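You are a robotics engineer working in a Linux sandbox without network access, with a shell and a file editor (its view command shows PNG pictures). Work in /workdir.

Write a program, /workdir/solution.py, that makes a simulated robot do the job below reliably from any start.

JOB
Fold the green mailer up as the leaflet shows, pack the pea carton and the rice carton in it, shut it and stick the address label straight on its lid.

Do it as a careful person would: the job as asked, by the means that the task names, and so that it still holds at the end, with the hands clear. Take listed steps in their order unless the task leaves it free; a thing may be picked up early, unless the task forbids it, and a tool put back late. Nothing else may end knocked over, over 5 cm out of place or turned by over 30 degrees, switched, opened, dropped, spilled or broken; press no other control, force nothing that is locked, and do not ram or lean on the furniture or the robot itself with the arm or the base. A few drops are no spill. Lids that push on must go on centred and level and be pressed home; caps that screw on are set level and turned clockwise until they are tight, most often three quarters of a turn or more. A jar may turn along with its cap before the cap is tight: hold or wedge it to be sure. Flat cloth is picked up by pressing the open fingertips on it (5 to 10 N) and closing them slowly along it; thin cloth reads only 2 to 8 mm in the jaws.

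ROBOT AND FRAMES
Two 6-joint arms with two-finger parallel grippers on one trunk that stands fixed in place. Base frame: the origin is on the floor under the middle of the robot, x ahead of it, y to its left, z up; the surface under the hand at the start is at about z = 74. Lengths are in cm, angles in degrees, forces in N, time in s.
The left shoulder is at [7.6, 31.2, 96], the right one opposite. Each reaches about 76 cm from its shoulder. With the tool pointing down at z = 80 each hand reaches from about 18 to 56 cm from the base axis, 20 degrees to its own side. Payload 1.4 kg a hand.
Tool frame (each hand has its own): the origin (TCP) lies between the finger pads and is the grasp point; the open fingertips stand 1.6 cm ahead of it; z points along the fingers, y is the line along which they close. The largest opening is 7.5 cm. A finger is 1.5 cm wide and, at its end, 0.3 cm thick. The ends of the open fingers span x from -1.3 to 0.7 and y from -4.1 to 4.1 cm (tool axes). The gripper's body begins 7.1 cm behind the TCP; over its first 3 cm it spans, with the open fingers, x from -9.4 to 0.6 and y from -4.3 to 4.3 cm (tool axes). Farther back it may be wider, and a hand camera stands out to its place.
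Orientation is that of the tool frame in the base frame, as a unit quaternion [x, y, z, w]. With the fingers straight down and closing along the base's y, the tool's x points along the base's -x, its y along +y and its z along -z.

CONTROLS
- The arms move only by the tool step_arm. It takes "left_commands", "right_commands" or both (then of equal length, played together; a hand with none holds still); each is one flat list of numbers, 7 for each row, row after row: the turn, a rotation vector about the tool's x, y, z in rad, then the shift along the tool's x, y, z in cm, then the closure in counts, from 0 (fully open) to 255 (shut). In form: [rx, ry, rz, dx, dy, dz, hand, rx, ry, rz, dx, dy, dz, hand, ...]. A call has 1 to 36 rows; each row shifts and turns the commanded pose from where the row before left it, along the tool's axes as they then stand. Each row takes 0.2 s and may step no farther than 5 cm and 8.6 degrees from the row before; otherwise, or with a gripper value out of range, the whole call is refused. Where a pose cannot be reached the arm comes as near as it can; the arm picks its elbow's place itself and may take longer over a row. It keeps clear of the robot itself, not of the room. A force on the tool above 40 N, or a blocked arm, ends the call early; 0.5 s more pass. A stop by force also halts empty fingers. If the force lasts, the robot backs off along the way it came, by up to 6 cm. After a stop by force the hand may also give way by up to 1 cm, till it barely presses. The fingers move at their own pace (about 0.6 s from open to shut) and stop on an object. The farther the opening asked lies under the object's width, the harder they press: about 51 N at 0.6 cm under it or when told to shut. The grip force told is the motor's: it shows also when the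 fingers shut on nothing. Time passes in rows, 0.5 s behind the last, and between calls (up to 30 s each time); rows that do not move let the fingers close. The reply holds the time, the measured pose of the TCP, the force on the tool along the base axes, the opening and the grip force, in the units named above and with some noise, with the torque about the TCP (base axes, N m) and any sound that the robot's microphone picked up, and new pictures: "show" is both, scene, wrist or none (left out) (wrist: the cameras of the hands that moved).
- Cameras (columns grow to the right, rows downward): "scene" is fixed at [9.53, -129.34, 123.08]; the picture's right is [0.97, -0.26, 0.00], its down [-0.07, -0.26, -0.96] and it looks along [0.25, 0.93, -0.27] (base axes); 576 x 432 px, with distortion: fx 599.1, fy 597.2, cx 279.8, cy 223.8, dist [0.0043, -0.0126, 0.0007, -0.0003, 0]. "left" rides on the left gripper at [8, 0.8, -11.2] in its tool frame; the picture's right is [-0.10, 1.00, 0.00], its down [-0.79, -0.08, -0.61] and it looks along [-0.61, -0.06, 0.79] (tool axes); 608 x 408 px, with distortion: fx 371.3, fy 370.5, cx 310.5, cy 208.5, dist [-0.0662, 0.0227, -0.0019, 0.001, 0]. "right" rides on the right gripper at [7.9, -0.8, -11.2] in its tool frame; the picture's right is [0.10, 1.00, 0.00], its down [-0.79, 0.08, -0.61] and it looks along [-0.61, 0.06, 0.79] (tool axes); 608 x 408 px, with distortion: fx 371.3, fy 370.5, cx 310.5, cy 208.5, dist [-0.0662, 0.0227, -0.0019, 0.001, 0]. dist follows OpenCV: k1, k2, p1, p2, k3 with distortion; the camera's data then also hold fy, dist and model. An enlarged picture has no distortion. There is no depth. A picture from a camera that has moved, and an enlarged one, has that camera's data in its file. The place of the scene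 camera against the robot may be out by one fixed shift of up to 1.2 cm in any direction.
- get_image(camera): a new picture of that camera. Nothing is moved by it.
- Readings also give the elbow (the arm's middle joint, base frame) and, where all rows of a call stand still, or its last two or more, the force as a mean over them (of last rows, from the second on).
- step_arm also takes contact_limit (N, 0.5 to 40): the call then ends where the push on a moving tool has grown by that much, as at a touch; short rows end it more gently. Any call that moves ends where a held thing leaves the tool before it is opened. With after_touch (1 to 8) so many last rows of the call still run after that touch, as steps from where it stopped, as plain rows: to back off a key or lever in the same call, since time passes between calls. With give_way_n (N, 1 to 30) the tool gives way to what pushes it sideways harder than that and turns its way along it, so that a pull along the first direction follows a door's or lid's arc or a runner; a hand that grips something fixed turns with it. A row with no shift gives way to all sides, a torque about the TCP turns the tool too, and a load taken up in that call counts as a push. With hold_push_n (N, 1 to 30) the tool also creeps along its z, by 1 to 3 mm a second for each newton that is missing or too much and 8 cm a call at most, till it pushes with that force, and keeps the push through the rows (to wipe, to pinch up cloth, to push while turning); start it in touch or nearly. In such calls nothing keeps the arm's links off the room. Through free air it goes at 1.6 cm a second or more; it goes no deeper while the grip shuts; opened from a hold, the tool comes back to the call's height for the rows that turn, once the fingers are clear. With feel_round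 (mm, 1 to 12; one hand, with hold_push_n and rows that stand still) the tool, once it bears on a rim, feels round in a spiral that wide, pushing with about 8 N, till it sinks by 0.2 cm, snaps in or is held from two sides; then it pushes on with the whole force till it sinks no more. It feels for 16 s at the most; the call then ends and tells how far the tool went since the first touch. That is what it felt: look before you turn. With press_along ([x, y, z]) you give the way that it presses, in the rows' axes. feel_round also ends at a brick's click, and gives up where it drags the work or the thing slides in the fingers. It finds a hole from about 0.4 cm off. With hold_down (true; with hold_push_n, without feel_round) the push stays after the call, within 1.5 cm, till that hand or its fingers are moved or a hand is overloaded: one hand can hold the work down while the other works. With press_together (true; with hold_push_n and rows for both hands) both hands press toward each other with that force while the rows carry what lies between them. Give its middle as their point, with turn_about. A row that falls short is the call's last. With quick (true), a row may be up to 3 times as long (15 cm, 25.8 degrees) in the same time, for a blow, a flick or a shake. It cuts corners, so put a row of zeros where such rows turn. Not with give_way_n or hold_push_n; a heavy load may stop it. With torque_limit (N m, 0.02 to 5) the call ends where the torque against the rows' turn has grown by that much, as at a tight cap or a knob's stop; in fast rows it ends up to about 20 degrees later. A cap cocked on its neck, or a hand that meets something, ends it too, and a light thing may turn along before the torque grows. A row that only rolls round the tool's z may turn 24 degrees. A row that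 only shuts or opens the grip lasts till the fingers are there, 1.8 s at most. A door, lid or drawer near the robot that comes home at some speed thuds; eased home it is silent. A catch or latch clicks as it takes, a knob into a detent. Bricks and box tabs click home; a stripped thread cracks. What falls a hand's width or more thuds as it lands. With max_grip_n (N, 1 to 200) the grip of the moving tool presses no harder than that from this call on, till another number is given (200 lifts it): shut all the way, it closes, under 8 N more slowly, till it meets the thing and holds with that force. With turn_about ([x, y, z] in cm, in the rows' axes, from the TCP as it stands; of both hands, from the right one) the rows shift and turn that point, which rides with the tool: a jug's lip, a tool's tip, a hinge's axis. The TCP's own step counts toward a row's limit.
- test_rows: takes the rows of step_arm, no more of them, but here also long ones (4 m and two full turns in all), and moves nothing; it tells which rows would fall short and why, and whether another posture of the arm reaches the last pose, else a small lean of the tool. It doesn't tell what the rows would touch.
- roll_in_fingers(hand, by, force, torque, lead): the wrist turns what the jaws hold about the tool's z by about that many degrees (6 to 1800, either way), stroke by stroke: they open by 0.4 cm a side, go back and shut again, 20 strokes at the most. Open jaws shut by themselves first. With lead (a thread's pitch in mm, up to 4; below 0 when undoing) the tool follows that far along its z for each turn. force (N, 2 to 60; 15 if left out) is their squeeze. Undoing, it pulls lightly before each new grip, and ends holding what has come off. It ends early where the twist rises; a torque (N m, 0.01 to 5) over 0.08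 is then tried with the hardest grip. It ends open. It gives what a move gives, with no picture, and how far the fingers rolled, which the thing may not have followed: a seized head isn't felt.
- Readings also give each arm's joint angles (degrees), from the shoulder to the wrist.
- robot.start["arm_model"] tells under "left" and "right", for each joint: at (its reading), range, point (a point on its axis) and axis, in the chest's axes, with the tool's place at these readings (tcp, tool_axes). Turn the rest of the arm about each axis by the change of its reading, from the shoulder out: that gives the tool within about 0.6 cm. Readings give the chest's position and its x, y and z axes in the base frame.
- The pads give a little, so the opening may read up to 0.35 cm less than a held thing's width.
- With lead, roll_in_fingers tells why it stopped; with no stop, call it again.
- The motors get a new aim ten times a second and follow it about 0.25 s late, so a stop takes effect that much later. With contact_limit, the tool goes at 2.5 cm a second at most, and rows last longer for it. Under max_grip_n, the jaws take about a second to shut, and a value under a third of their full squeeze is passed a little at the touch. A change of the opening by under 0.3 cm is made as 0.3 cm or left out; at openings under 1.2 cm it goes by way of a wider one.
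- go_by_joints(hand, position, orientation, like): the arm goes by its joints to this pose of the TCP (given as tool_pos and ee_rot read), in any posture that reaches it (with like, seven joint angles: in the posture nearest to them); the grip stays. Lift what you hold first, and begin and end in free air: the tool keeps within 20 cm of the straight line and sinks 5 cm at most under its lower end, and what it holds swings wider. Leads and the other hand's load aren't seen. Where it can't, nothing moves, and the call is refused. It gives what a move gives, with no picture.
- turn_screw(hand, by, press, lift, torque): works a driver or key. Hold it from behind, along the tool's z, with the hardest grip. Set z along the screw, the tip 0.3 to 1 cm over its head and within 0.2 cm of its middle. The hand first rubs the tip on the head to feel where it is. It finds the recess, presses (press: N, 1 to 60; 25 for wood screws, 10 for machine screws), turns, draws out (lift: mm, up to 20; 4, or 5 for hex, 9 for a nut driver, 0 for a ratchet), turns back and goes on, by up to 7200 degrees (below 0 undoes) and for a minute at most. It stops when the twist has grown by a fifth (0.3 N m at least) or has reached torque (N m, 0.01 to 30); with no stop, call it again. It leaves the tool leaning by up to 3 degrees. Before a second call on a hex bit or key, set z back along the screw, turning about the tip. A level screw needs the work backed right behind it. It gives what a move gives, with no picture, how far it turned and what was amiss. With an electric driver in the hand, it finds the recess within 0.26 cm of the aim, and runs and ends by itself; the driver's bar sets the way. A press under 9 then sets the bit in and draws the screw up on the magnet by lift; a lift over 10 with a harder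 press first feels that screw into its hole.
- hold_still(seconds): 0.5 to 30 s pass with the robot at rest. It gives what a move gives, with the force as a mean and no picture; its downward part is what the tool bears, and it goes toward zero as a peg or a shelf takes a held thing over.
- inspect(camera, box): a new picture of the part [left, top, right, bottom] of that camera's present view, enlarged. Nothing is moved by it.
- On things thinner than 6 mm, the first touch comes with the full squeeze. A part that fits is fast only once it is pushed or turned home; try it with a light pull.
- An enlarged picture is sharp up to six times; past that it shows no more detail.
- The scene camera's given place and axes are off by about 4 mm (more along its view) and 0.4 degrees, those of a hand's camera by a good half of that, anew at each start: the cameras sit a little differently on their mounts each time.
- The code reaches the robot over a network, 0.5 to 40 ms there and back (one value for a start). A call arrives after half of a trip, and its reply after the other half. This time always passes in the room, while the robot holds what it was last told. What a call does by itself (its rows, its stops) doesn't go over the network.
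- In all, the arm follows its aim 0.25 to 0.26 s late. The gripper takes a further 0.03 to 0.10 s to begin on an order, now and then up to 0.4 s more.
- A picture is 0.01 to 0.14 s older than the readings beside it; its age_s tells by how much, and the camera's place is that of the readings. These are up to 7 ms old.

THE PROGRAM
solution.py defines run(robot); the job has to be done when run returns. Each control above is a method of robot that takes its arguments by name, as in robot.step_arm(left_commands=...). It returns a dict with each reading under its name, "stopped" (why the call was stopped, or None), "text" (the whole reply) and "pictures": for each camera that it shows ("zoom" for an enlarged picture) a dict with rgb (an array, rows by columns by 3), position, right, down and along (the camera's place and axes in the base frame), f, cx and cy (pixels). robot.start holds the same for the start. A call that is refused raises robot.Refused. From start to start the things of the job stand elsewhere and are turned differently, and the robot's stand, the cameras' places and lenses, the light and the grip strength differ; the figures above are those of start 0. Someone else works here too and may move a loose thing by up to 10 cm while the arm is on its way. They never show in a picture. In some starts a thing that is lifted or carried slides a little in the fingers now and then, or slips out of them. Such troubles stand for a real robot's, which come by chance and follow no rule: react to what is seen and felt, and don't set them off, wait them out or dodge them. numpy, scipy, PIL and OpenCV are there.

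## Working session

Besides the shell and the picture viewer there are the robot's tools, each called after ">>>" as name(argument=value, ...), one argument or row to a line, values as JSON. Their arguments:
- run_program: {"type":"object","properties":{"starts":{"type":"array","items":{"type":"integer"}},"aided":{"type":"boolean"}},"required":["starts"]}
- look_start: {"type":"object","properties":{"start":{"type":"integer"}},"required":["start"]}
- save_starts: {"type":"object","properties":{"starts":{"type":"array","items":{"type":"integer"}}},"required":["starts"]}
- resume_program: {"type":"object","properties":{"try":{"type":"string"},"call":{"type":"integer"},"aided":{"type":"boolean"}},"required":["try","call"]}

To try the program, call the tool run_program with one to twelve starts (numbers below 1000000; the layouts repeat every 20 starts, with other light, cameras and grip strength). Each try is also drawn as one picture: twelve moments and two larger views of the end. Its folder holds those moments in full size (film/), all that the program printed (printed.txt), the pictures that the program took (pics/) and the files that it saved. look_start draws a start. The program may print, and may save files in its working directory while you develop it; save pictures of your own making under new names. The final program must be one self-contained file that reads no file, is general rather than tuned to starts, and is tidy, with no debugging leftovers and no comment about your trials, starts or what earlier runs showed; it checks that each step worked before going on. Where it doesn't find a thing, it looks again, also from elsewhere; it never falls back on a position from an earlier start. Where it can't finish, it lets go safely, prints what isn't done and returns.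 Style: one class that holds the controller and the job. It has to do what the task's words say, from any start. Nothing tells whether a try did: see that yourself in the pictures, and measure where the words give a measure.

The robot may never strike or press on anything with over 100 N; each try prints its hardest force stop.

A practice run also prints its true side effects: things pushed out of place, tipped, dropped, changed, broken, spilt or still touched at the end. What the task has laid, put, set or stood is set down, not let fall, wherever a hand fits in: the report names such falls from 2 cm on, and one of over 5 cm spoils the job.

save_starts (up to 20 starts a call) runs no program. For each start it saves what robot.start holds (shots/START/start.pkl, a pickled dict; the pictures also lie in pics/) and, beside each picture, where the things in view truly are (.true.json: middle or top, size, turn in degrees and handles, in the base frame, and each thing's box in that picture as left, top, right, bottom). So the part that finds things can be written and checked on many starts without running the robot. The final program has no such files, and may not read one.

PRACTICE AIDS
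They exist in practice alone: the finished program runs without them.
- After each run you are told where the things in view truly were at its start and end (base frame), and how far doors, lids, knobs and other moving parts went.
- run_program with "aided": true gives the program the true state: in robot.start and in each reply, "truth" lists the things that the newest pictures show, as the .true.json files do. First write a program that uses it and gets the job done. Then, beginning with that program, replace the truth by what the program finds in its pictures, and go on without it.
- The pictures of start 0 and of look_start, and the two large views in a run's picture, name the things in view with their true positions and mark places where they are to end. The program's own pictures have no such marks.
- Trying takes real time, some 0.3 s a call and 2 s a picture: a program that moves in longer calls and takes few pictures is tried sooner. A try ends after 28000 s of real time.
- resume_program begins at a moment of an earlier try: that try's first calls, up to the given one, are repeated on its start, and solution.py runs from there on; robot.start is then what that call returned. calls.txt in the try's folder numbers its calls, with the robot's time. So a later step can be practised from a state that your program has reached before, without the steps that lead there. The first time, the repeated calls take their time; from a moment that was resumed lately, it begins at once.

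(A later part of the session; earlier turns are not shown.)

```bash
cd /workdir; cat src/c_vis.py
```

```text
    # ------------------------------------------------------------------ vision

    def view(self, camera, picture=None):
        """A picture, undistorted and white-balanced as on the flat blank, with its calibrated camera."""
        if picture is None and camera == 'scene':
            picture = self.zoom(self.origin + self.axes @ vec(5, 0, 5), 31)
        elif picture is None:
            picture = self.robot.get_image(camera=camera)['pictures'][camera]
        lens = np.array([[picture['f'], 0, picture['cx']],
                         [0, picture.get('fy', picture['f']), picture['cy']], [0, 0, 1]], float)
        rgb = picture['rgb']
        if np.any(picture.get('dist', 0)):
            rgb = cv2.undistort(rgb, lens, vec(*picture['dist']))
        rgb = cv2.GaussianBlur(rgb.astype(np.float32), (0, 0), 0.9) + 4
        card = (rgb[..., 1] > 1.2 * rgb[..., 0]) & (rgb[..., 1] > 1.1 * rgb[..., 2])
        if self.edge is None and card.sum() > 4000:
            gain = CARD_COLOUR / np.median(rgb[card], axis=0)
            self.gain[camera] = gain / gain.mean()
        red, green, blue = np.moveaxis(rgb * self.gain[camera].astype(np.float32), -1, 0)
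        warmth, light = (red - blue) / (red + blue), (red + green + blue) / 3
        wood = warmth > 0.18
        view = dict(camera=camera, lens=lens, warmth=warmth, greenness=(green - red) / (green + red),
                    blueness=(blue - green) / (blue + green), maps={}, pale=0.155,
                    light=light / np.median(light[wood] if wood.sum() > 4000 else light))
        return dict(view, **self.camera_pose(camera, picture))

    def zoom(self, point, radius):
        """An enlarged picture of the scene camera's view round a point."""
        scene, way = self.scene, point - self.scene['position']
        scale = scene['f'] / max(way @ scene['along'], 30)
        height, width = scene['rgb'].shape[:2]
        half = vec(1, height / width) * min(radius * scale, width / 2)
        middle = vec(scene['cx'], scene['cy']) + scale * vec(way @ scene['right'], way @ scene['down'])
        middle = np.clip(middle, half, vec(width, height) - half)
        box = [int(value) for value in (*(middle - half), *(middle + half))]
        return self.robot.inspect(camera='scene', box=box)['pictures']['zoom']

    def camera_pose(self, camera, picture):
        """The camera's true pose, and how a shift and a turn of it depend on the calibration."""
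        place = vec(*picture['position'])
        axes = Rotation.from_matrix(np.array([picture['right'], picture['down'], picture['along']]).T).as_matrix()
        slot, jacobian = SLOT[camera], np.zeros((6, len(SPREAD)))
        if camera == 'scene':
            error = self.calibration[slot:slot + 6]
            jacobian[:, slot:slot + 6] = np.eye(6)
            place = place + error[:3]
            return dict(place=place, axes=spin(error[3:]) @ axes, pivot=place, jacobian=jacobian,
                        noise=np.repeat([0.05, 0.02], 3))
        (read_place, read_axes), (tcp, tool) = self.read_pose(camera), self.pose(camera)
        mount = self.calibration[slot + 6:slot + 12]
        place = tcp + tool @ (read_axes.T @ (place - read_place) + mount[:3])
        jacobian[:, slot:slot + 6] = self.slopes(camera, self.read_joints(camera))
        jacobian[:3, slot:slot + 6] -= self.slopes(camera, HOME)[:3]
        jacobian[:3, slot + 12:slot + 15] = np.eye(3)
        jacobian[:3, slot + 6:slot + 9] = jacobian[3:, slot + 9:slot + 12] = tool
        jacobian[:3, slot + 9:slot + 12] = np.radians(np.cross(tool.T, tcp - place)).T
        return dict(place=place, axes=tool @ spin(mount[3:]) @ read_axes.T @ axes, pivot=tcp, jacobian=jacobian,
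                    noise=np.repeat([0.1, 0.25], 3))

    @staticmethod
    def colours(view, kind):
        """Maps of a view: above 0 on the thing's colour; and 1 on it, -1 beside it, 0 where it may be hidden."""
        if kind not in view['maps']:
            warmth, light, greenness = view['warmth'], view['light'], view['greenness']
            if kind == 'mailer':
                inside = np.minimum(greenness - 0.04, -2 * view['blueness'] - 0.04)
            elif kind == 'rice':
                inside = np.minimum(warmth - 0.35, greenness + 0.14)
            elif kind == 'pea':
                inside = np.min([view['pale'] - warmth, warmth, (light - 0.8) / 4, 0.05 - greenness], axis=0)
            else:
                inside = np.minimum(0.09 - warmth, (light - 1.1) / 6)
            if kind != 'mailer':
                inside = cv2.morphologyEx(cv2.medianBlur(inside, 3), cv2.MORPH_CLOSE, np.ones((13, 13), np.uint8))
            clear = (warmth > view['pale'] + 0.01) | (light > 0.95) | (kind == 'label')
            if kind != 'mailer':
                clear |= greenness > 0.1
            view['maps'][kind] = inside, np.where(inside > 0, 1, -1.0 * clear).astype(np.float32)
        return view['maps'][kind]

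    @staticmethod
    def project(view, points, error=np.zeros(6)):
        """Pixels of points, for the camera shifted and turned about its pivot by error."""
        turned = spin(error[3:])
        place = view['pivot'] + error[:3] + turned @ (view['place'] - view['pivot'])
        seen = (points - place) @ (turned @ view['axes'] @ view['lens'].T)
        return np.clip(seen[..., :2] / np.maximum(seen[..., 2:], 1e-3), -3000, 3000)

    @staticmethod
    def sample(image, pixels, outside=0.0):
        pixels = pixels.astype(np.float32)
        return cv2.remap(image, pixels[..., 0], pixels[..., 1], cv2.INTER_LINEAR,
                         borderMode=cv2.BORDER_CONSTANT, borderValue=outside)

    @staticmethod
    def faces(kind, state):
        """The flat faces of a thing as (axes, origin, face)."""
        axes = rz(state['yaw']) @ ry(state.get('pitch', 0)) @ rx(state.get('roll', 0))
        origin = vec(state['x'], state['y'], TABLE + state['z'])
        if kind == 'label':
            return [(axes, origin, LABEL_FACE), (axes @ ry(state.get('bend', 0)), origin, LABEL_END)]
        if kind != 'mailer':
            return [(axes @ turned, origin + axes @ offset, flat) for turned, offset, flat in CARTON_FACES]
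        placed = {None: (axes, origin)}
        for name, (parent, point, axis, _) in PANELS.items():
            axes, origin = placed[parent]
            folded = turn(axis, state.get(name, 0))
            placed[name] = axes @ folded, origin + axes @ (point - folded @ point)
        return [(*placed[name], panel[3]) for name, panel in PANELS.items()]

    def silhouette(self, view, faces, error=np.zeros(6)):
        mask = np.zeros(view['light'].shape, np.uint8)
        for axes, origin, (corners, _, _) in faces:
            pixels = self.project(view, corners @ axes.T + origin, error)
            cv2.fillPoly(mask, [(8 * pixels).astype(np.int32)], 1, shift=3)
        return mask

    def cover(self, views, kind, state):
        """Areas in cm2 of the thing (of a carton, its top) that have its colour, and that clearly have not."""
        faces, areas = self.faces(kind, state)[:1 if kind in ('pea', 'rice') else None], np.zeros(2)
        middle = vec(self.mailer['x'], self.mailer['y'], TABLE) if kind == 'mailer' else faces[0][1]
        for view in views:
            evidence = self.colours(view, kind)[1][self.silhouette(view, faces) > 0]
            scale = np.linalg.norm(middle - view['place']) / view['lens'][0, 0]
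            areas += scale ** 2 * vec((evidence > 0).sum(), (evidence < 0).sum())
        return areas

    def locate(self, views, state, span, swing):
        """Try the mailer at all places within span and all turns within swing; give the best."""
        faces, centre = self.faces('mailer', state), vec(state['x'], state['y'], 0)
        points = np.vstack([(0.8 * flat[1] + 0.2 * flat[0].mean(0)) @ axes.T + origin for axes, origin, flat in faces])
        points = points[::1 + len(points) // 160] - centre
        steps = np.arange(-span, span + 0.1, 1.5)
        shifts = np.array([(x, y, 0) for x in steps for y in steps])
        best = []
        for angle in np.arange(-swing, swing + 0.1, 6):
            tried = (points @ rz(angle).T + centre)[None] + shifts[:, None]
            score = -0.003 * np.linalg.norm(shifts, axis=1)
            for view in views:
                score += self.sample(self.colours(view, 'mailer')[1], self.project(view, tried)).mean(1)
            x, y, _ = centre + shifts[score.argmax()]
            best.append(dict(state, x=x, y=y, yaw=state['yaw'] + angle))
        return max(best, key=lambda tried: self.cover(views, 'mailer', tried) @ (1, -1))

    def patches(self, view, kind, z):
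        """Small patches of a carton's or the label's colour on the table, as states; the largest first."""
        xs = np.arange(self.edge + 2, self.edge + 42, 0.25)
        ys = np.arange(-70, -12, 0.25) if kind == 'label' else np.arange(5, 68, 0.25)
        grid = np.stack([*np.meshgrid(xs, ys), np.full((len(ys), len(xs)), TABLE + z + 0.7 * (kind != 'label'))], -1)
        evidence = self.sample(self.colours(view, kind)[1], self.project(view, grid))
        solid = cv2.morphologyEx(np.uint8(evidence > 0), cv2.MORPH_OPEN, np.ones((5, 5)))
        count, parts = cv2.connectedComponents(solid)
        patches = []
        for part in (np.uint8(parts == index) for index in range(1, count)):
            ring = evidence[cv2.dilate(part, np.ones((13, 13))) > cv2.dilate(part, np.ones((5, 5)))]
            if 8 < part.sum() / 16 < 130 and part.sum() == part[1:-1, 1:-1].sum() and (ring < 0).mean() > 0.4:
                centre, size, yaw = cv2.minAreaRect(np.float32(grid[part > 0][:, :2]))
                yaw = (yaw + 45) % 90 - 45 if kind == 'label' else yaw + 90 * (size[1] > size[0])
                x, y, _ = vec(*centre, 0) - rz(yaw) @ vec(1.55 * (kind == 'label'), 0, 0)
                patches.append((int(part.sum()), dict(x=x, y=y, z=z, yaw=yaw)))
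        return [state for _, state in sorted(patches, key=lambda patch: -patch[0])]

    def edge_offsets(self, view, kind, faces, error, reach):
        """For each rim point on the outline: how far out, in cm, the picture shows the thing's edge."""
        sides = [np.sign((view['place'] - origin) @ axes[:, 2]) for axes, origin, _ in faces]
        skin = 0.15 * (kind == 'mailer')

        def rim(placed):
            return np.vstack([flat[1] @ axes.T + origin + skin * side * axes[:, 2]
                              for (axes, origin, flat), side in zip(placed, sides)])

        points = rim(faces)
        pixels = self.project(view, points, error)
        along = np.vstack([side * flat[2] @ axes.T for (axes, _, flat), side in zip(faces, sides)])
        along = self.project(view, points + 0.05 * along, error) - pixels
        normals = along[:, ::-1] * (-1, 1) / (np.linalg.norm(along, axis=1, keepdims=True) + 1e-9)
        scale = view['lens'][0, 0] / np.linalg.norm(points - view['place'], axis=1)

        def outward(image, distances, outside=0.0):
            return self.sample(image, pixels[:, None] + normals[:, None] * distances[..., None], outside)

        mask = self.silhouette(view, faces, error).astype(np.float32)
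        on_outline = (outward(mask, 1.5 + scale[:, None] * vec(0.15, 0.45), 1.0) < 0.3).all(1)
        inside, evidence = self.colours(view, kind)
        distances = np.maximum(reach * scale, 5)[:, None] * np.linspace(-1, 1, 41)
        margin = np.maximum(0.2 * scale, 2.5)[:, None]
        level = outward(inside, distances)
        edge = ((level[:, :-1] > 0) & (level[:, 1:] <= 0) & (outward(evidence, distances - margin)[:, :-1] > 0.9)
                & (outward(evidence, distances + margin)[:, 1:] < -0.9))
        each, nearest = np.arange(len(points)), np.where(edge, np.abs(distances[:, :-1]), 1e9).argmin(1)
        share = level[each, nearest] / (level[each, nearest] - level[each, nearest + 1] + 1e-9)
        offsets = (distances[each, nearest] + share * (distances[:, 1] - distances[:, 0])) / scale
        seen = on_outline & edge[each, nearest]

        def moved(placed, camera_error):
            return (((self.project(view, rim(placed), camera_error) - pixels) * normals).sum(1) / scale)[seen]

        return offsets[seen], moved

    def fit(self, views, kind, state, free, learn=False):
        """Fit the thing's outline to the views. free: the numbers of its state that may change -> their spread.

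        Gives the new state, the spread that is left in those numbers and how many rim points agree.
        With learn, what the views tell about the cameras and the arms goes into the calibration.
        """
        names, count = list(free), len(free)
        jacobian = np.vstack([view['jacobian'] for view in views])
        cameras = jacobian @ self.covariance @ jacobian.T + np.diag(np.hstack([view['noise'] for view in views]) ** 2)
        prior = np.diag(np.r_[1 / vec(*free.values()) ** 2, np.zeros(len(cameras))])
        prior[count:, count:] = np.linalg.inv(cameras)
        start = np.r_[[state.get(name, 0) for name in names], np.zeros(len(cameras))]
        values, nudge = start.copy(), 0.05
        for reach in (5, 5, 4, 3) * learn + (2.5, 2, 1.5, 1, 0.7, 0.5, 0.4, 0.4):
            state = dict(state, **dict(zip(names, values)))
            faces = self.faces(kind, state)
            nudged = [self.faces(kind, dict(state, **{name: state[name] + nudge})) for name in names]
            normal, gradient, agreeing = prior.copy(), prior @ (start - values), 0
            for index, view in enumerate(views):
                slot = slice(count + 6 * index, count + 6 * index + 6)
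                offsets, moved = self.edge_offsets(view, kind, faces, values[slot], reach)
                slopes = np.zeros((len(values), len(offsets)))
                slopes[:count] = [moved(placed, values[slot]) / nudge for placed in nudged]
                slopes[slot] = [moved(faces, values[slot] + nudge * unit) / nudge for unit in np.eye(6)]
                weights = 1 / (1 + (offsets / (0.3 * reach)) ** 2) / (0.1 + 0.3 * reach) ** 2
                normal += (slopes * weights) @ slopes.T
                gradient += slopes @ (weights * offsets)
                agreeing += (np.abs(offsets) < 0.2).sum()
            values = values + np.linalg.solve(normal, gradient)
        left = np.linalg.inv(normal)
        if learn and agreeing > 120:
            gain = self.covariance @ jacobian.T @ prior[count:, count:]
            self.calibration = self.calibration + gain @ values[count:]
            self.covariance = self.covariance - gain @ (cameras - left[count:, count:]) @ gain.T
        return dict(state, **dict(zip(names, values))), dict(zip(names, np.sqrt(np.diag(left)))), agreeing

    def see_mailer(self, views, angles, span=12, swing=30, learn=False):
        """Update the mailer's pose, and the creases in angles (name -> least and greatest angle)."""
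        if self.mailer.get('left inner', 0) > 60:
            contents = [(rz(self.mailer['yaw']), vec(self.mailer['x'], self.mailer['y'], TABLE + z), CONTENTS_FACE)
                        for z in (0.3, 3.1, LID_TOP)]
            for view in views:
                evidence = self.colours(view, 'mailer')[1]
                evidence[(self.silhouette(view, contents) > 0) & (evidence < 0)] = 0

        def score(state):
            return self.cover(views, 'mailer', state) @ (1, -1)

        guesses = [dict(self.mailer, base=0)]
        if 5 < self.mailer.get('back', 0) < 60:
            guesses.append(dict(self.mailer, base=self.mailer['back']))
        moved = max((self.locate(views, guess, span, swing) for guess in guesses), key=score)
        state = max(guesses, key=score)
        if np.hypot(moved['x'] - state['x'], moved['y'] - state['y']) > 2 or abs(moved['yaw'] - state['yaw']) > 7:
            state = max(state, moved, key=score)
        for name in 2 * list(angles):
            tried = np.r_[state.get(name, 0), np.arange(angles[name][0], angles[name][1] + 1, 10)]
            state[name] = max(tried, key=lambda angle: score(dict(state, **{name: angle}))
                              - 0.04 * abs(angle - self.mailer.get(name, 0)))
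        free = dict(x=5, y=5, yaw=10, **dict.fromkeys([*angles, *['base', 'back'] * bool(state['base'])], 10))
        state, _, agreeing = self.fit(views, 'mailer', state, free, learn)
        green, missing = self.cover(views, 'mailer', state)
        if agreeing <= 120 if learn else agreeing < 40 or missing > 0.4 * green:
            return False
        self.mailer = dict(state, yaw=(state['yaw'] + 180) % 360 - 180)
        self.set_frame(self.mailer)
        return True

    def look(self, **expected):
        """Park the hands and measure the mailer, with the creases that the present step may have changed.

        Where it isn't seen, look again from higher up. A blank that has rocked back is tipped down again.
        """
        self.mailer.update(expected)
        self.park()
        for higher in (None, via((-8, -16, 26), lean(0, 0, 20), 7.5), via((2, -22, 28), lean(10, 0, 60), 7.5), None):
            if higher:
                self.both([higher, dict(higher, rows=3)])
            if not self.see_mailer([self.view(camera) for camera in SLOT], self.loose, *((21, 60) if higher else ())):
                continue
            if self.mailer['base'] < 5:
                return
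            pressing = lean(10, 20, 80)
            self.move(right=[via((1.5, -18.5, 9), pressing), via((1.5, -18.5, 0.3), pressing, rows=12),
                             via((1.5, -18.5, 0.3), pressing, rows=3, force=(0, 0, -3)),
                             via((1.5, -18.5, 3), pressing, rows=4)])
            self.park()
        raise RuntimeError('the mailer is not to be seen')

    def glance(self):
        """Measure the mailer from where the hands are; keep its last pose if it is hidden."""
        self.see_mailer([self.view(self.work), self.view('scene')], {}, 3, 6)

    def see_thing(self, views, kind, guess, least=18):
        """A carton or the label near the guess, if at least so many points of its rim show; else None."""
        for view in views if kind == 'pea' else ():
            # Glare pales the wood, so the limit is set halfway between the carton and what lies round it.
            mask = self.silhouette(view, self.faces(kind, guess))
            ring = cv2.dilate(mask, np.ones((41, 41))) > mask
            if mask.any() and ring.any():
                middle = (np.median(view['warmth'][mask > 0]) + np.median(view['warmth'][ring])) / 2
                view.update(pale=np.clip(middle, 0.1, 0.155), maps={})
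        state, doubt, agreeing = self.fit(views, kind, guess, dict(x=3, y=3, yaw=15, z=0.1))
        coloured, missing = self.cover(views, kind, state)
        sure = agreeing >= least and max(doubt['x'], doubt['y']) < 0.5
        return state if sure and coloured > 20 and missing < 0.25 * coloured else None

    def look_down_at(self, hand, x, y, z):
        """A view from this hand of a place on the table. The arm keeps away from the table's ends."""
        choices = []
        for yaw in range(0, 91, 30):
            self.set_frame(dict(x=x, y=y, yaw=yaw if hand == 'left' else -yaw))
            for back in (4.5, 9, 15):
                point = self.in_base(hand, via((-back, 0, 19.5 + z), lean(1.2 * (back - 4.5)), 7.5))
                miss, joints = self.shortfall(hand, point)
                choices.append((miss + 0.005 * yaw + 0.1 * back + max(0, 0.9 - joints[2]) * 3
                                + 0.3 * max(0, abs(point['place'][1]) - 42), point))
        point = min(choices, key=lambda choice: choice[0])[1]
        self.move(**{hand: [point, dict(point, rows=4)]})
        return self.view(hand)

    def find(self, kind):
        """Look for a carton or the label: where it was last seen, then all over its side of the table."""
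        hand, side, z = ('right', -1, FEEDER_TOP) if kind == 'label' else ('left', 1, 0.9 + CARTON[2] / 2)
        places = [(self.edge + ahead, side * y) for ahead, y in ((15, 38), (27, 34), (7, 36), (18, 50), (20, 20))]
        places[:0] = [(self.found[name]['x'], self.found[name]['y']) for name in (kind, 'pea' * (kind == 'rice'))
                      if name in self.found]
        for x, y in places:
            for _ in range(2):
                view = self.look_down_at(hand, x, y, z)
                patches = self.patches(view, kind, z)
                for patch in patches:
                    state = self.see_thing([view], kind, patch, 28)
                    if state:
                        self.found[kind] = state
                        return state
                if not patches:
                    break
                x, y = patches[0]['x'], np.clip(patches[0]['y'], -56, 52)
        raise RuntimeError(f'the {kind} is not to be seen')

    def find_table_edge(self, views):
        """The x of the table's front edge, where the warm wood ends."""
        xs = np.arange(12, 44, 0.25)
        grid = np.array([[(x, y, TABLE) for y in np.arange(-36, 37, 1.5)] for x in xs])
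        steps = []
        for view in views:
            pixels = self.project(view, grid)
            warmth = self.sample(view['warmth'], pixels, np.nan)
            card = self.sample(view['greenness'], pixels) > 0
            gripper = (self.sample(view['light'], pixels) < 0.8) & (warmth < 0.15) & (pixels[..., 1] > 150)
            warmth[card | gripper] = np.nan
            steps.append(np.clip(warmth[6:] - warmth[:-6], -0.1, 0.1))
        steps = np.hstack(steps)
        score = np.nansum(steps, 1) / (np.isfinite(steps).sum(1) + 20)
        if score.max() < 0.025:
            return xs[0]
        return float(np.median(xs[3:-3][score > 0.8 * score.max()]))
```

```bash
cd /workdir; cat src/d_fold.py
```

```text
    # ------------------------------------------------------------------ getting ready

    def survey(self):
        """Calibrate arms and cameras on the flat blank, and find the table's edge and the other things."""
        views = [self.view(camera, self.robot.start['pictures'][camera]) for camera in SLOT]
        self.mailer = self.locate(views, self.mailer, 24, 180)
        self.resync()
        seen = 0
        for point, axes in (((-6, -16, 21), lean(0, 0, 0)), ((1, -17, 17), lean(28, 12, -50)),
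                            ((-3, -17, 14), lean(8, 20, -10)), ((-2, -16, 15), lean(22, 0, 50)),
                            ((1, -19, 13), lean(0, 22, 95)), ((-7, -19, 21), lean(0, 0, 90))):
            self.set_frame(dict(x=np.clip(self.mailer['x'], 38, 44), y=np.clip(self.mailer['y'], -8, 8), yaw=0))
            self.both([via(point, axes, 7.5), via(point, axes, 7.5, rows=2)])
            views = [self.view(camera) for camera in SLOT]
            seen += self.see_mailer(views, {}, learn=True) or self.see_mailer(views, {}, 24, 180, learn=True)
        if seen < 3:
            raise RuntimeError('the blank is not to be seen')
        self.edge = self.find_table_edge([self.view(hand) for hand in HANDS])
        for kind in ('pea', 'rice', 'label'):
            self.find(kind)

    def work_place(self):
        """Where the blank has to lie: in reach, between the two boards, with room for a finger in front."""
        pea, rice, label = (self.found[kind] for kind in ('pea', 'rice', 'label'))

        def half_width(yaw):
            return (BOARD[0] * abs(sind(yaw)) + BOARD[1] * abs(cosd(yaw))) / 2

        row = np.degrees(np.arctan2(pea['y'] - rice['y'], pea['x'] - rice['x']))
        left = (pea['y'] + rice['y']) / 2 - half_width(row) - 24
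        right = label['y'] + 10.15 * sind(label['yaw']) + half_width(label['yaw']) + 24
        y = np.clip(0, right, left) if right < left else (right + left) / 2
        return max(38.5, self.edge + (14.7 if self.edge < 28.6 else 9)), y

    def drag(self, x, y, push=13.0):
        """Press on both ends of the blank and slide it to (x, y), square to the robot."""
        start, yaw = vec(self.mailer['x'], self.mailer['y'], TABLE), self.mailer['yaw']
        end_yaw = yaw - np.clip(1.08 * yaw, -65, 65)
        self.set_frame(dict(x=0, y=0, yaw=0))
        begin, shift, axes = {}, {}, {}
        for hand, side in zip(HANDS, (1, -1)):
            spot = vec(side * np.clip(yaw / 6, -3.5, 3.5), side * 18.3, 0.3)
            begin[hand] = start + rz(yaw) @ spot
            shift[hand] = vec(x, y, TABLE) + rz(end_yaw) @ spot - begin[hand]
            tilt = vec(3 - np.clip(3 * (29 - begin[hand][0]), 0, 18), 4)
            for point in (begin[hand], begin[hand] + shift[hand]):
                way = (self.local(hand, point) - self.local(hand, self.chain[hand]['points'][0]))[:2]
                tilt += way / np.linalg.norm(way) * np.clip(2.2 * (np.linalg.norm(way) - 47), 0, 45) / 2
            axes[hand] = lean(*tilt, 90)

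        def at(hand, point, up=0.0, rows=1, force=(0, 0, 0)):
            return via(self.local(hand, point) + (0, 0, up), axes[hand], rows=rows,
                       force=self.local(hand, self.origin + force))

        def tips():
            return {hand: vec(*self.local(hand, self.origin + self.tip(hand))[:2], TABLE + 0.3) for hand in HANDS}

        down = vec(0, 0, -push)
        self.move(**{hand: [at(hand, begin[hand], 15), at(hand, begin[hand], 2)] for hand in HANDS})
        self.move(**{hand: [at(hand, begin[hand], rows=3), at(hand, begin[hand], rows=4, force=down)]
                     for hand in HANDS})
        goal = {hand: tip + shift[hand] for hand, tip in tips().items()}
        friction = dict.fromkeys(HANDS, 0.5)
        for _ in range(45):
            now = tips()
            middle, span, wanted = sum(now.values()) / 2, now['left'] - now['right'], goal['left'] - goal['right']
            angle = np.arctan2(np.cross(span, wanted)[2], span @ wanted)
            way = {hand: sum(goal.values()) / 2 - middle + angle * np.cross((0, 0, 1), now[hand] - middle)
                   for hand in HANDS}
            length = {hand: np.linalg.norm(way[hand]) + 1e-6 for hand in HANDS}
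            far = max(length.values())
            if far < 0.9:
                break
            part = min(1, 2 / far)
            self.move(**{hand: [at(hand, now[hand] + part * way[hand], rows=3, force=down + friction[hand] * push
                                   * way[hand] / max(length[hand], far / 2))] for hand in HANDS})
            for hand, tip in tips().items():
                missing = 0.6 * part * length[hand] + 0.2 - (tip - now[hand]) @ way[hand] / length[hand]
                friction[hand] = np.clip(friction[hand] + 0.06 * missing, 0.3, 0.9)
        self.move(**{hand: [at(hand, tip, rows=3, force=down), at(hand, tip, rows=2), at(hand, tip, 4, rows=2),
                            at(hand, tip, 14)] for hand, tip in tips().items()})
        self.mailer.update(x=x, y=y, yaw=end_yaw)

    def place_blank(self, attempt):
        x, y = self.work_place()
        self.loose = {}

        def placed(slack):
            return (abs(self.mailer['x'] - x) < slack and abs(self.mailer['y'] - y) < 1.5 * slack
                    and abs(self.mailer['yaw']) < 3 * slack)

        self.look()
        if not placed(1.1):
            self.drag(x, y)
            self.look()
        return placed(1.2 + 0.3 * attempt)

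    def keep_placed(self):
        """Slide the blank back where it has strayed far. Its sides must still lie flat."""
        x, y = self.work_place()
        if (not x - 2.5 < self.mailer['x'] < max(x, 41) + 2.2 or abs(self.mailer['y'] - y) > 4
                or abs(self.mailer['yaw']) > 7):
            self.drag(x, y)
            self.look()

    # ------------------------------------------------------------------ front and back wall

    def lift_front_edge(self, arc):
        """With the back wall held down, push on the blank's front edge and lift it by friction."""
        def push(angle, force, lift):
            return force * vec(cosd(angle), 0.25, -sind(angle)) + lift * vec(sind(angle), 0, cosd(angle))

        for forward, inward, force in ((3, 0, 6), (3, -4, 7), (0, 0, 8), (4, 4, 7), (6, -2, 6), (-2, -7, 8)):
            def raised(angle, rows):
                return via(arc(angle), lean(forward - 0.5 * angle, inward, 90), 7, 1, rows, push(angle, force, 2))

            axes = lean(forward, inward, 90)
            self.move([via(arc(0) + (-1.55, 0, 1.2), axes, 7, 1), via(arc(0) - (1.15, 0, 0), axes, 7, 1, 3, (0, 0, -3)),
                       via(arc(0), axes, 7, 1, 4, (force + 2, 0.25 * force, -3)),
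                       via(arc(0), axes, 7, 1, 2, (force, 0.25 * force, -1))])
            start = self.tip()[0]
            holds = start < -10.2
            for angles, rows, limit in (((4, 9, 14), 4, 1.6), ((21, 27, 33), 3, 4.2)):
                if holds:
                    self.move([raised(angle, rows) for angle in angles])
                    holds = self.tip()[0] - start < limit
            if holds:
                self.move([via(arc(22), lean(-7, inward, 90), 7, 1, 2, push(20, 3, 0)),
                           via(arc(13), lean(0, inward, 90), 7, 1, 2), via(arc(12, 19.5), lean(10, inward, 90), 7, 1, 2)])
                return True
            self.move([via(self.tip() + (0, 0, 1), axes, 7, 1), via(arc(0) + (-1.55, 0, 4), axes, 7, 1)])
            self.glance()
        return False

    def raise_front(self, attempt):
        """Tip the base up about the back crease, pinch the front wall and fold it as the base comes down."""
        self.loose = {'back': (0, 50), 'front': (0, 90)}
        if self.mailer.get('front', 0) > 40:
            return True
        self.keep_placed()
        self.use('right' if self.mailer['y'] > 1 else 'left')
        overhangs = self.mailer['x'] - self.edge < 11.5
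        # The blank is drawn back while its lid rises, so that the flap clears whatever stands behind it.
        pull = np.clip(self.mailer['x'] - self.edge - 14.7, 0, 4.5)

        def arc(angle, radius=17.6, v=-5.7):
            return vec(6.15 - radius * cosd(angle), v, radius * sind(angle))

        def scoop(angle, depth, width=6.0, rows=2):
            point = arc(angle, v=-6.5) + depth * vec(cosd(angle + 8), 0, -sind(angle + 8)) - (0.1, 0, 0.1)
            return via(point, lean(np.interp(angle, (10, 35, 76), (25, 34, 6)), 45, 90), width, 1, rows,
                       (2 * sind(angle), 0, 2 * cosd(angle)))

        def wall(base, angle, push, width=0.0, rows=2, back=0.0):
            axes = lean(90 - angle, 45, 90)
            point = arc(base, 12.3, -6.5) + vec(-2.7 * cosd(angle), 0, 0.15 + 2.7 * sind(angle)) - back * axes[:, 2]
            point[0] -= pull * np.interp(base, (0, 28, 47, 48), (0, 1, 1, 0))
            return via(point, axes, width, rows=rows, force=(0, 0, -push))

        holding = lean(2 + 2 * max(0, self.mailer['x'] - 41), 32, 70)
        self.move([via((-13, -10.5, 12), lean(3, 0, 90), 7, 1), via((-13, -5.7, 2.5), lean(3, 0, 90), 7, 1)],
                  [via((10.3, -12.5, 14), holding), via((10.3, -4.5, 7), holding)])
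        self.press(self.other, (10.3, -4.5, 0.3), holding, 17, 5)
        if not overhangs and self.mailer.get('back', 0) < 20 and not self.lift_front_edge(arc):
            self.retreat()
            return False
        z, axes = -0.9 if overhangs else 0.9, lean(25, 45, 90)
        self.move([via((-12.7, -7.5, 7), lean(15, 30, 90), 6, 1), via((-12.7, -6.5, z), axes, 6, 1),
                   via((-10.2, -6.5, z), axes, 6, 1, 3)]
                  + [scoop(*step) for step in ((15, 1.8), (25, 2.2), (36, 2.6), (48, 2.7), (62, 2.7))])
        self.move([scoop(62, 2.7, 0, 5), scoop(62, 2.7, 0), scoop(76, 2.7, 0, 4)])
        if self.width() > 0.1:
            self.wait(8)
            self.move([wall(60, 72, 0), wall(48, 60, 0)])
            self.move(other=self.rise(self.other, 7) + [ASIDE])
            self.move([wall(*step) for step in ((46, 60, 1), (38, 60, 3), (28, 65, 4), (17, 70, 4), (7, 75, 4),
                                                (0, 80, 5), (0, 90, 5), (0, 100, 4), (0, 112, 4), (0, 100, 3), (0, 80, 1))]
                      + [wall(0, 75, 1, 4, 4), wall(0, 75, 0, 4, back=8)])
            self.mailer.update(front=62, back=36)
        else:
            self.retreat()
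        self.look()
        return self.mailer['front'] > 40

    def feel_height(self, hand, point, axes):
        """Touch the base at a point; give how much higher than the card the fingertip then reads."""
        self.press(hand, point, axes, 9)
        return self.tip(hand)[2] - point[2]

    def flatten(self, hand, sign, v, angle, top, axes, height, beside=lambda angle: {}):
        """Push the front (sign -1) or back (+1) wall over the base, from angle until it is folded by top."""
        force, before = 5.0, angle - 12
        for _ in range(20):
            point = vec(sign * (6.15 + 4.3 * cosd(angle) + 0.3 * sind(angle)), v,
                        0.15 + 4.3 * sind(angle) - 0.25 * cosd(angle) + height)
            way = min(before + (18 if sign > 0 else 4), 162)
            self.move(**{hand: [via(point, axes, rows=3, force=force * vec(-sign * sind(way), 0, cosd(way)))]},
                      **beside(angle))
            u, _, z = self.tip(hand) * (-sign, 1, 1) + (6.15, 0, -height - 0.15)
            reached = 180 - np.degrees(np.arctan2(z, u) - np.arcsin(0.36 / max(np.hypot(z, u), 0.4)))
            if reached > top - 1 or np.hypot(z, u) < 2.5:
                break
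            force = min(force + np.clip(0.3 * (before + 7 - reached), 0, 1.5), 20)
            angle, before = min(reached + 11, top), reached

    def fold_front(self, attempt):
        """Fold the front wall far past upright, so that it springs back to upright."""
        def axes(angle):
            return lean(np.interp(angle, (35, 70, 140), (16, 22, 15)), 36, 90)

        def push(angle, force, radius=4.3):
            point = vec(-6.15 - radius * cosd(angle) - 0.4 * sind(angle), -3.5,
                        0.15 + radius * sind(angle) - 0.2 * cosd(angle) + height * np.clip((angle - 90) / 40, 0, 1))
            return via(point, axes(angle), rows=2, force=force * vec(sind(angle), 0, cosd(angle)))

        ears = [hand + ' front ear' for hand in HANDS]
        self.loose = {'front': (40, 120), 'back': (0, 50), **dict.fromkeys(ears, (-60, 0))}
        self.keep_placed()
        holding = lean(4, 36, 80)
        self.move([via((-2.2, -8, 11), axes(150))], [via((3, -12.5, 14), holding)])
        self.press(self.other, (3, -4.5, 0.3), holding, 15)
        height = self.feel_height(self.work, vec(-2.2, -3.5, 0.3), axes(150))
        self.move([via((-2.2, -3.5, 1), axes(150), rows=2), via((-3, -3.5, 8), axes(120)), push(60, 0, 9),
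                   push(35, 0, 7), push(40, 0)])
        self.move([push(60, 0.5), push(75, 2), push(90, 3.5)],
                  [via((3, -4.5, 0.3), holding, force=(-back, 0, -15)) for back in (1, 2, 3)])
        self.flatten(self.work, -1, -3.5, 102, 158 + 3 * attempt, axes(150), height)
        self.wait(10)
        self.move([push(140, 4), push(120, 2), push(100, 0.5), push(80, 0), push(80, 0, 10)])
        self.move(other=self.rise(self.other))
        self.look(front=90, **dict.fromkeys(ears, -35))
        return self.mailer['front'] > 80

    def fold_back(self, attempt):
        """Pinch a lid wing, swing the lid forward with it and fold the back wall far past upright."""
        self.use('left')
        self.loose = {'back': (20, 110), 'front': (60, 110), 'left back ear': (-60, 0), 'right back ear': (-60, 0),
                      'left wing': (0, 30)}
        self.keep_placed()
        start = min(self.mailer['back'] + 2, 88)
        radius, outward, inward = 12.5, 0.0, np.interp(self.mailer['x'], (40, 43), (70, 80))

        def wing(angle, width=0.0, ahead=0.0, down=0.0, out=0.0, over=0.0, rows=2):
            along, normal = vec(cosd(angle), 0, sind(angle)), vec(-sind(angle), 0, cosd(angle))
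            bent = turn(along, -np.interp(angle, (40, 60, 85, 110, 148), (42, 25, 3, 0, -12)))
            point = vec(6.15, outward - 9.3 - out, 0.15) + radius * along + bent @ vec(0, -1.3, 0) + over * normal
            return via(point, bent @ lean(angle - 90, inward, 90), width, rows=rows, force=ahead * normal - down * along)

        holding, pressing = lean(14, 28, 80), lean(5, 28, 90)
        self.move([wing(start, 7.5, out=9, over=9), wing(start, 7.5, out=6, over=-0.8)], [via((-0.5, -8, 14), holding)])
        height = self.feel_height(self.other, vec(2.4, -5, 0.3), pressing)
        self.move(other=[via((2.4, -5, 0.3), pressing, rows=2), via((2.4, -5, 2), pressing)])
        self.press(self.other, (-0.5, -4, 0.3), holding, 12, 3)
        self.move([wing(start, 7.5, over=-0.8, rows=4), wing(start + 3, rows=5), wing(start + 3, rows=3)])
        if self.width() > 0.1:
            self.move([wing(angle, 0, np.interp(angle, (42, 65), (0, 2.3)), 2, rows=3)
                       for angle in (50, 60, 70, 80, 88) if angle > start + 3] + [wing(88, 0, 2.3, 7)])
            radius, outward = self.tip()[2] - 0.15, self.tip()[1] + 10.6
            self.move([wing(88, 0, 2.3, 8)])
            self.move(other=self.rise(self.other, 6) + [via((-3.5, -20, 13), holding), via((-3.5, -28, 18), holding)])
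            self.move([wing(angle, 0, 2.6, np.interp(angle, (90, 120, 147), (8, 7, 4)), rows=2 + (angle > 120))
                       for angle in (100, 110, 120, 128, 135, 142)])
            self.move(other=[via(point, pressing) for point in ((2.5, -14, 15), (2.5, -5, 8), (2.8, -5, 4.2))])
            self.flatten(self.other, 1, -5, 145, 156 + 3 * attempt, pressing, height,
                         lambda angle: {self.work: [wing(max(angle, 142), 0, 2, 3, rows=3)]})
            self.wait(10)
            self.move([wing(142, 0, 2.7, 4, rows=3)], [via((2.8, -5, 3.5), pressing, rows=3)]
                      + [via(point, pressing) for point in ((2.5, -5, 8), (2.5, -16, 15), (-2, -26, 18))])
            self.move([wing(angle, 0, force, 3, rows=4) for angle, force in ((135, 1.8), (120, 1.2), (105, 0.6), (92, 0))]
                      + [wing(92, 6, rows=4), wing(92, 6, out=8)])
            self.mailer.update({'back': 90, 'left back ear': -30, 'right back ear': -30})
        else:
            self.retreat()
        self.look()
        return self.mailer['back'] > 80

    # ------------------------------------------------------------------ ears and side walls

    def hold_base(self, force, work):
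        """The other hand holds the base down while the working hand starts on its way."""
        holding = lean(14, 28, 80)
        self.move(work, [via((-2.5, -17, 15), holding), via((-0.5, -8, 14), holding)])
        self.press(self.other, (-0.5, -4.2, 0.3), holding, force)

    def fold_ears(self, hand, attempt):
        """Sweep both ears of one side far in, so that they spring back to square."""
        self.use(hand)
        ears, top = [hand + ' front ear', hand + ' back ear'], 150 + 4 * attempt
        self.loose = {**dict.fromkeys(ears, (-40, 110)), 'back': (70, 100), 'front': (60, 100)}
        self.keep_placed()

        def axes(sign, angle):
            if sign > 0:
                return lean(*[np.interp(angle, (35, 70, 100, 140), values)
                              for values in ((0, 20, 36, 40), (48, 48, 36, 32), (0, -20, -52, -72))])
            return lean(*[np.interp(angle, (0, 70, 120, 150), values)
                          for values in ((12, 24, 12, -4), (18, 30, 32, 30), (-76, -70, -76, -78))])

        def ear(sign, angle, z=1.6, force=1.2, radius=None):
            radius = radius or np.interp(angle, (0, 120), (3.2, 4.5))
            point = (sign * (6.4 - radius * sind(angle) + 0.9 * cosd(angle)),
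                     -10 - radius * cosd(angle) - 0.9 * sind(angle), z)
            return via(point, axes(sign, angle), rows=2, force=force * vec(-sign * cosd(angle), sind(angle), 0))

        self.hold_base(13, [via((-3, -19, 14), lean(14, 35, 40)), via((6, -24, 12), axes(1, 0))])
        self.move([via((12.3, -20, 4), axes(1, 0)), via((12.3, -12.7, 1.6), axes(1, 0))]
                  + [ear(1, angle) for angle in np.linspace(0, top, 8)])
        self.wait(8)
        self.move([ear(1, 120, force=0), ear(1, 95, force=0), ear(1, 70, 3, 0), ear(1, 60, 8, 0, 8)]
                  + [via(point, axes(-1, 0)) for point in ((-9, -19, 9), (-12.3, -13, 7), (-12.3, -12.7, 1.6))]
                  + [ear(-1, angle) for angle in np.linspace(0, top, 8)])
        self.wait(8)
        self.move([ear(-1, 120, force=0), ear(-1, 100, 2.5, 0), ear(-1, 80, 5, 0, 4), ear(-1, 70, 10, 0, 7)])
        self.move(self.rise(self.work), self.rise(self.other))
        self.look(**dict.fromkeys(ears, 85))
        return all(self.mailer[name] > 45 for name in ears)

    def raise_side(self):
        """Lift a side's edge by friction, pinch its inner wall and pull the outer wall up with it."""
        def along(angle):
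            return vec(0, -cosd(angle), sind(angle))

        def normal(angle):
            return vec(0, sind(angle), cosd(angle))

        def at(outer, inner, radius):
            return vec(-1, -10.3, 0.15) + 5.5 * along(outer) + radius * along(outer + inner)

        def pinch(outer, inner, width=0.0, radius=2.9, rows=2, finger=0, force=0.0):
            return via(at(outer, inner, radius), rx(90 - outer - inner) @ lean(31), width, finger, rows,
                       force * normal(outer))

        creased = False
        for inward, forward, force in ((8, 15, 7), (4, 10, 7), (11, 14, 8), (1, 6, 8), (7, 19, 9), (-2, 10, 9)):
            def axes(angle):
                return rx(inward - 0.14 * angle) @ lean(np.interp(angle, (0, 70), (forward, 31)))

            def lifted(angle, rows):
                return via(at(min(angle / 4, 5), angle, 5.7) - (0, 0, 0.15), axes(angle), 5, -1, rows,
                           3 * normal(angle) - force * along(angle))

            self.move([via((-1, -22.9, 1.5), axes(0), 5, -1), via((-1, -22.6, 0), axes(0), 5, -1, 3, (0, 0, -3)),
                       via((-1, -21.5, 0), axes(0), 5, -1, 4, (0, force + 1, -3)),
                       via((-1, -21.5, 0), axes(0), 5, -1, 2, (0, force, -1))])
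            start = self.tip()[1]
            self.move([lifted(angle, 3) for angle in (8, 18, 30)])
            if not creased:
                # A first, short lift leaves the edge off the table, where the next one meets it with the whole pad.
                creased = bool(self.tip()[1] - start < 1.9)
                self.move([lifted(30, 5)] * creased + [via(self.tip() + (0, -creased, 1), axes(20), 5, -1, 2),
                                                       via((-1, -23.5, 5), axes(0), 5, -1)])
                if not creased:
                    self.glance()
                continue
            self.move([lifted(angle, 2) for angle in (45, 60, 75, 82)]
                      + [via(at(0, 70, 5.9), axes(70), 5, -1, 2, -2 * along(70)),
                         via(at(0, 45, 7.2), rx(5) @ lean(28), 5, -1, 2), via(at(0, 20, 6.5), rx(25) @ lean(25), 5, -1),
                         via(at(0, 20, 3.4), rx(30) @ lean(28), 5, -1, 3)])
            self.move([pinch(0, 58, rows=5, finger=-1), pinch(0, 60, rows=3)])
            if self.width() > 0.1:
                self.move([pinch(*step, force=2) for step in ((12, 58), (25, 52), (45, 42), (65, 30), (86, 15))])
                self.wait(2)
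                self.move([pinch(70, 15), pinch(58, 20, 4, rows=4), pinch(58, 20, 4, 8)])
                return True
            self.move([pinch(0, 60, 5, 8)])
            self.glance()
        return False

    def square_walls(self):
        """Nudge the front and the back wall in until they stand upright."""
        pushing, pinching = lean(25, 15, 90), lean(-2, 62, 90)
        self.move([via(point, pushing) for point in ((-6, -16, 13), (-9, -7, 9), (-8.7, -5, 3.2))]
                  + [via((-6.8, -5, 3.2), pushing, rows=3), via((-6.5, -5, 3.2), pushing, rows=4, force=(4.5, 0, -0.5)),
                     via((-6.5, -5, 3.2), pushing, rows=3, force=(4.5, 0, -0.5)),
                     via((-8.7, -5, 3.2), pushing, rows=3), via((-9, -8, 9), pushing),
                     via((-2, -19, 14), lean(10, 45, 90), 6), via((6.3, -16, 14), pinching, 6),
                     via((6.3, -10.4, 12.3), pinching, 6)]
                  + [via((5.3, -10.4, 12.3), pinching, 0.9, rows=rows, force=(-1.5, 0, 0)) for rows in (5, 4)]
                  + [via((5.8, -10.4, 12.3), pinching, 5, rows=3), via((5.8, -17, 15), pinching, 5),
                     via((0, -22, 15), lean(8, 25, 40), 5)])

    def roll_side(self):
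        """One finger stands the outer wall up, the other rolls the inner wall over and down into its slots."""
        def inner(v, z, inward, width, force=0.0):
            return via((-1, v, z), rx(inward) @ lean(30), width, 1, 2, (0, force, 0))

        def outer(angle, inward, width, radius, force, down=0.0, rows=2):
            normal = vec(0, sind(angle), cosd(angle))
            point = vec(-1, -10.3, 0) + radius * vec(0, -cosd(angle), sind(angle)) - 0.3 * normal
            return via(point, rx(inward) @ lean(30), width, -1, rows, force * normal - (0, 0, down))

        def astride(z, width=0.0, down=0.0, rows=3):
            return via((-1, -10, z), lean(30), width, rows=rows, force=(0, 0, -down))

        self.move([inner(-19.5, 12, 25, 2), inner(-19.3, 7.2, 35, 2), inner(-14.5, 7.2, 48, 4, 1),
                   inner(-11.5, 7.2, 52, 6, 2), outer(42, 52, 6, 3.7, 3), outer(62, 52, 5.8, 3.5, 4),
                   outer(76, 50, 5.5, 3.2, 5), outer(88, 46, 5.3, 2.8, 5, 2)]
                  + [outer(88, *step, 4, 6, 3) for step in ((34, 5.2, 2.4), (20, 4.8, 2.3), (8, 4.2, 2.3), (0, 3.2, 2))])
        if self.tip()[2] > 3.7:
            self.move([via((-1, -10.45, 9), lean(30), 4, -1, 4)])
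            return False
        self.heard = ''
        self.move([via((-1, -10.45, 1.8), lean(30), 2.9, -1, 4, (0, 1, -3)),
                   via((-1, -10.45, 1.8), lean(30), 2.9, -1, 2, (0, 1, -2)), astride(1.8, rows=4), astride(1.8)])
        # Squeezed lightly, the pads slide down the outer wall and drag the inner one's tabs into their slots.
        shut = self.width()
        for squeeze in (0.1, 0.2, 0.03, 0.14):
            if 'click' in self.heard:
                break
            self.move([astride(1.8, 1.7, rows=1), astride(1.8, 1.7), astride(1.8, shut - squeeze, rows=1),
                       astride(1.8, shut - squeeze)])
            self.move([astride(0.5, shut - squeeze, 20), astride(0.5, shut - squeeze, 20),
                       astride(1.2, shut - squeeze)])
        self.move([astride(1.2, 2.5, rows=1), astride(1.5, 2.5), astride(9, 2.5)])
        return 'click' in self.heard

    def fold_side(self, hand, attempt):
        self.use(hand)
        wall, top, inner = (hand + name for name in (' wall', ' top', ' inner'))
        self.loose = {wall: (0, 90), top: (0, 90), inner: (0, 100)}

        def locked():
            return self.mailer.get(wall, 0) > 78 and self.mailer[top] + self.mailer[inner] > 150

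        if locked():
            return True
        if self.mailer.get(wall, 0) < 25 and self.mailer.get(self.other + ' wall', 0) < 25:
            self.keep_placed()
        self.hold_base(16, [via((-1, -23, 15), rx(2) @ lean(8), 5, -1)])
        latched = False
        if self.mailer.get(wall, 0) > 25 or self.raise_side():
            if self.mailer.get(self.other + ' inner', 0) < 80:
                self.square_walls()
            latched = self.roll_side()
            self.mailer.update({wall: 90, top: 83, inner: 96} if latched else {wall: 45, top: 50, inner: 30})
        self.move(self.rise(self.work), self.rise(self.other))
        if latched:
            self.mailer.update({'front': 90, 'back': 90, hand + ' front ear': 90, hand + ' back ear': 90})
        self.look()
        return locked() or latched and self.mailer[wall] > 78
```

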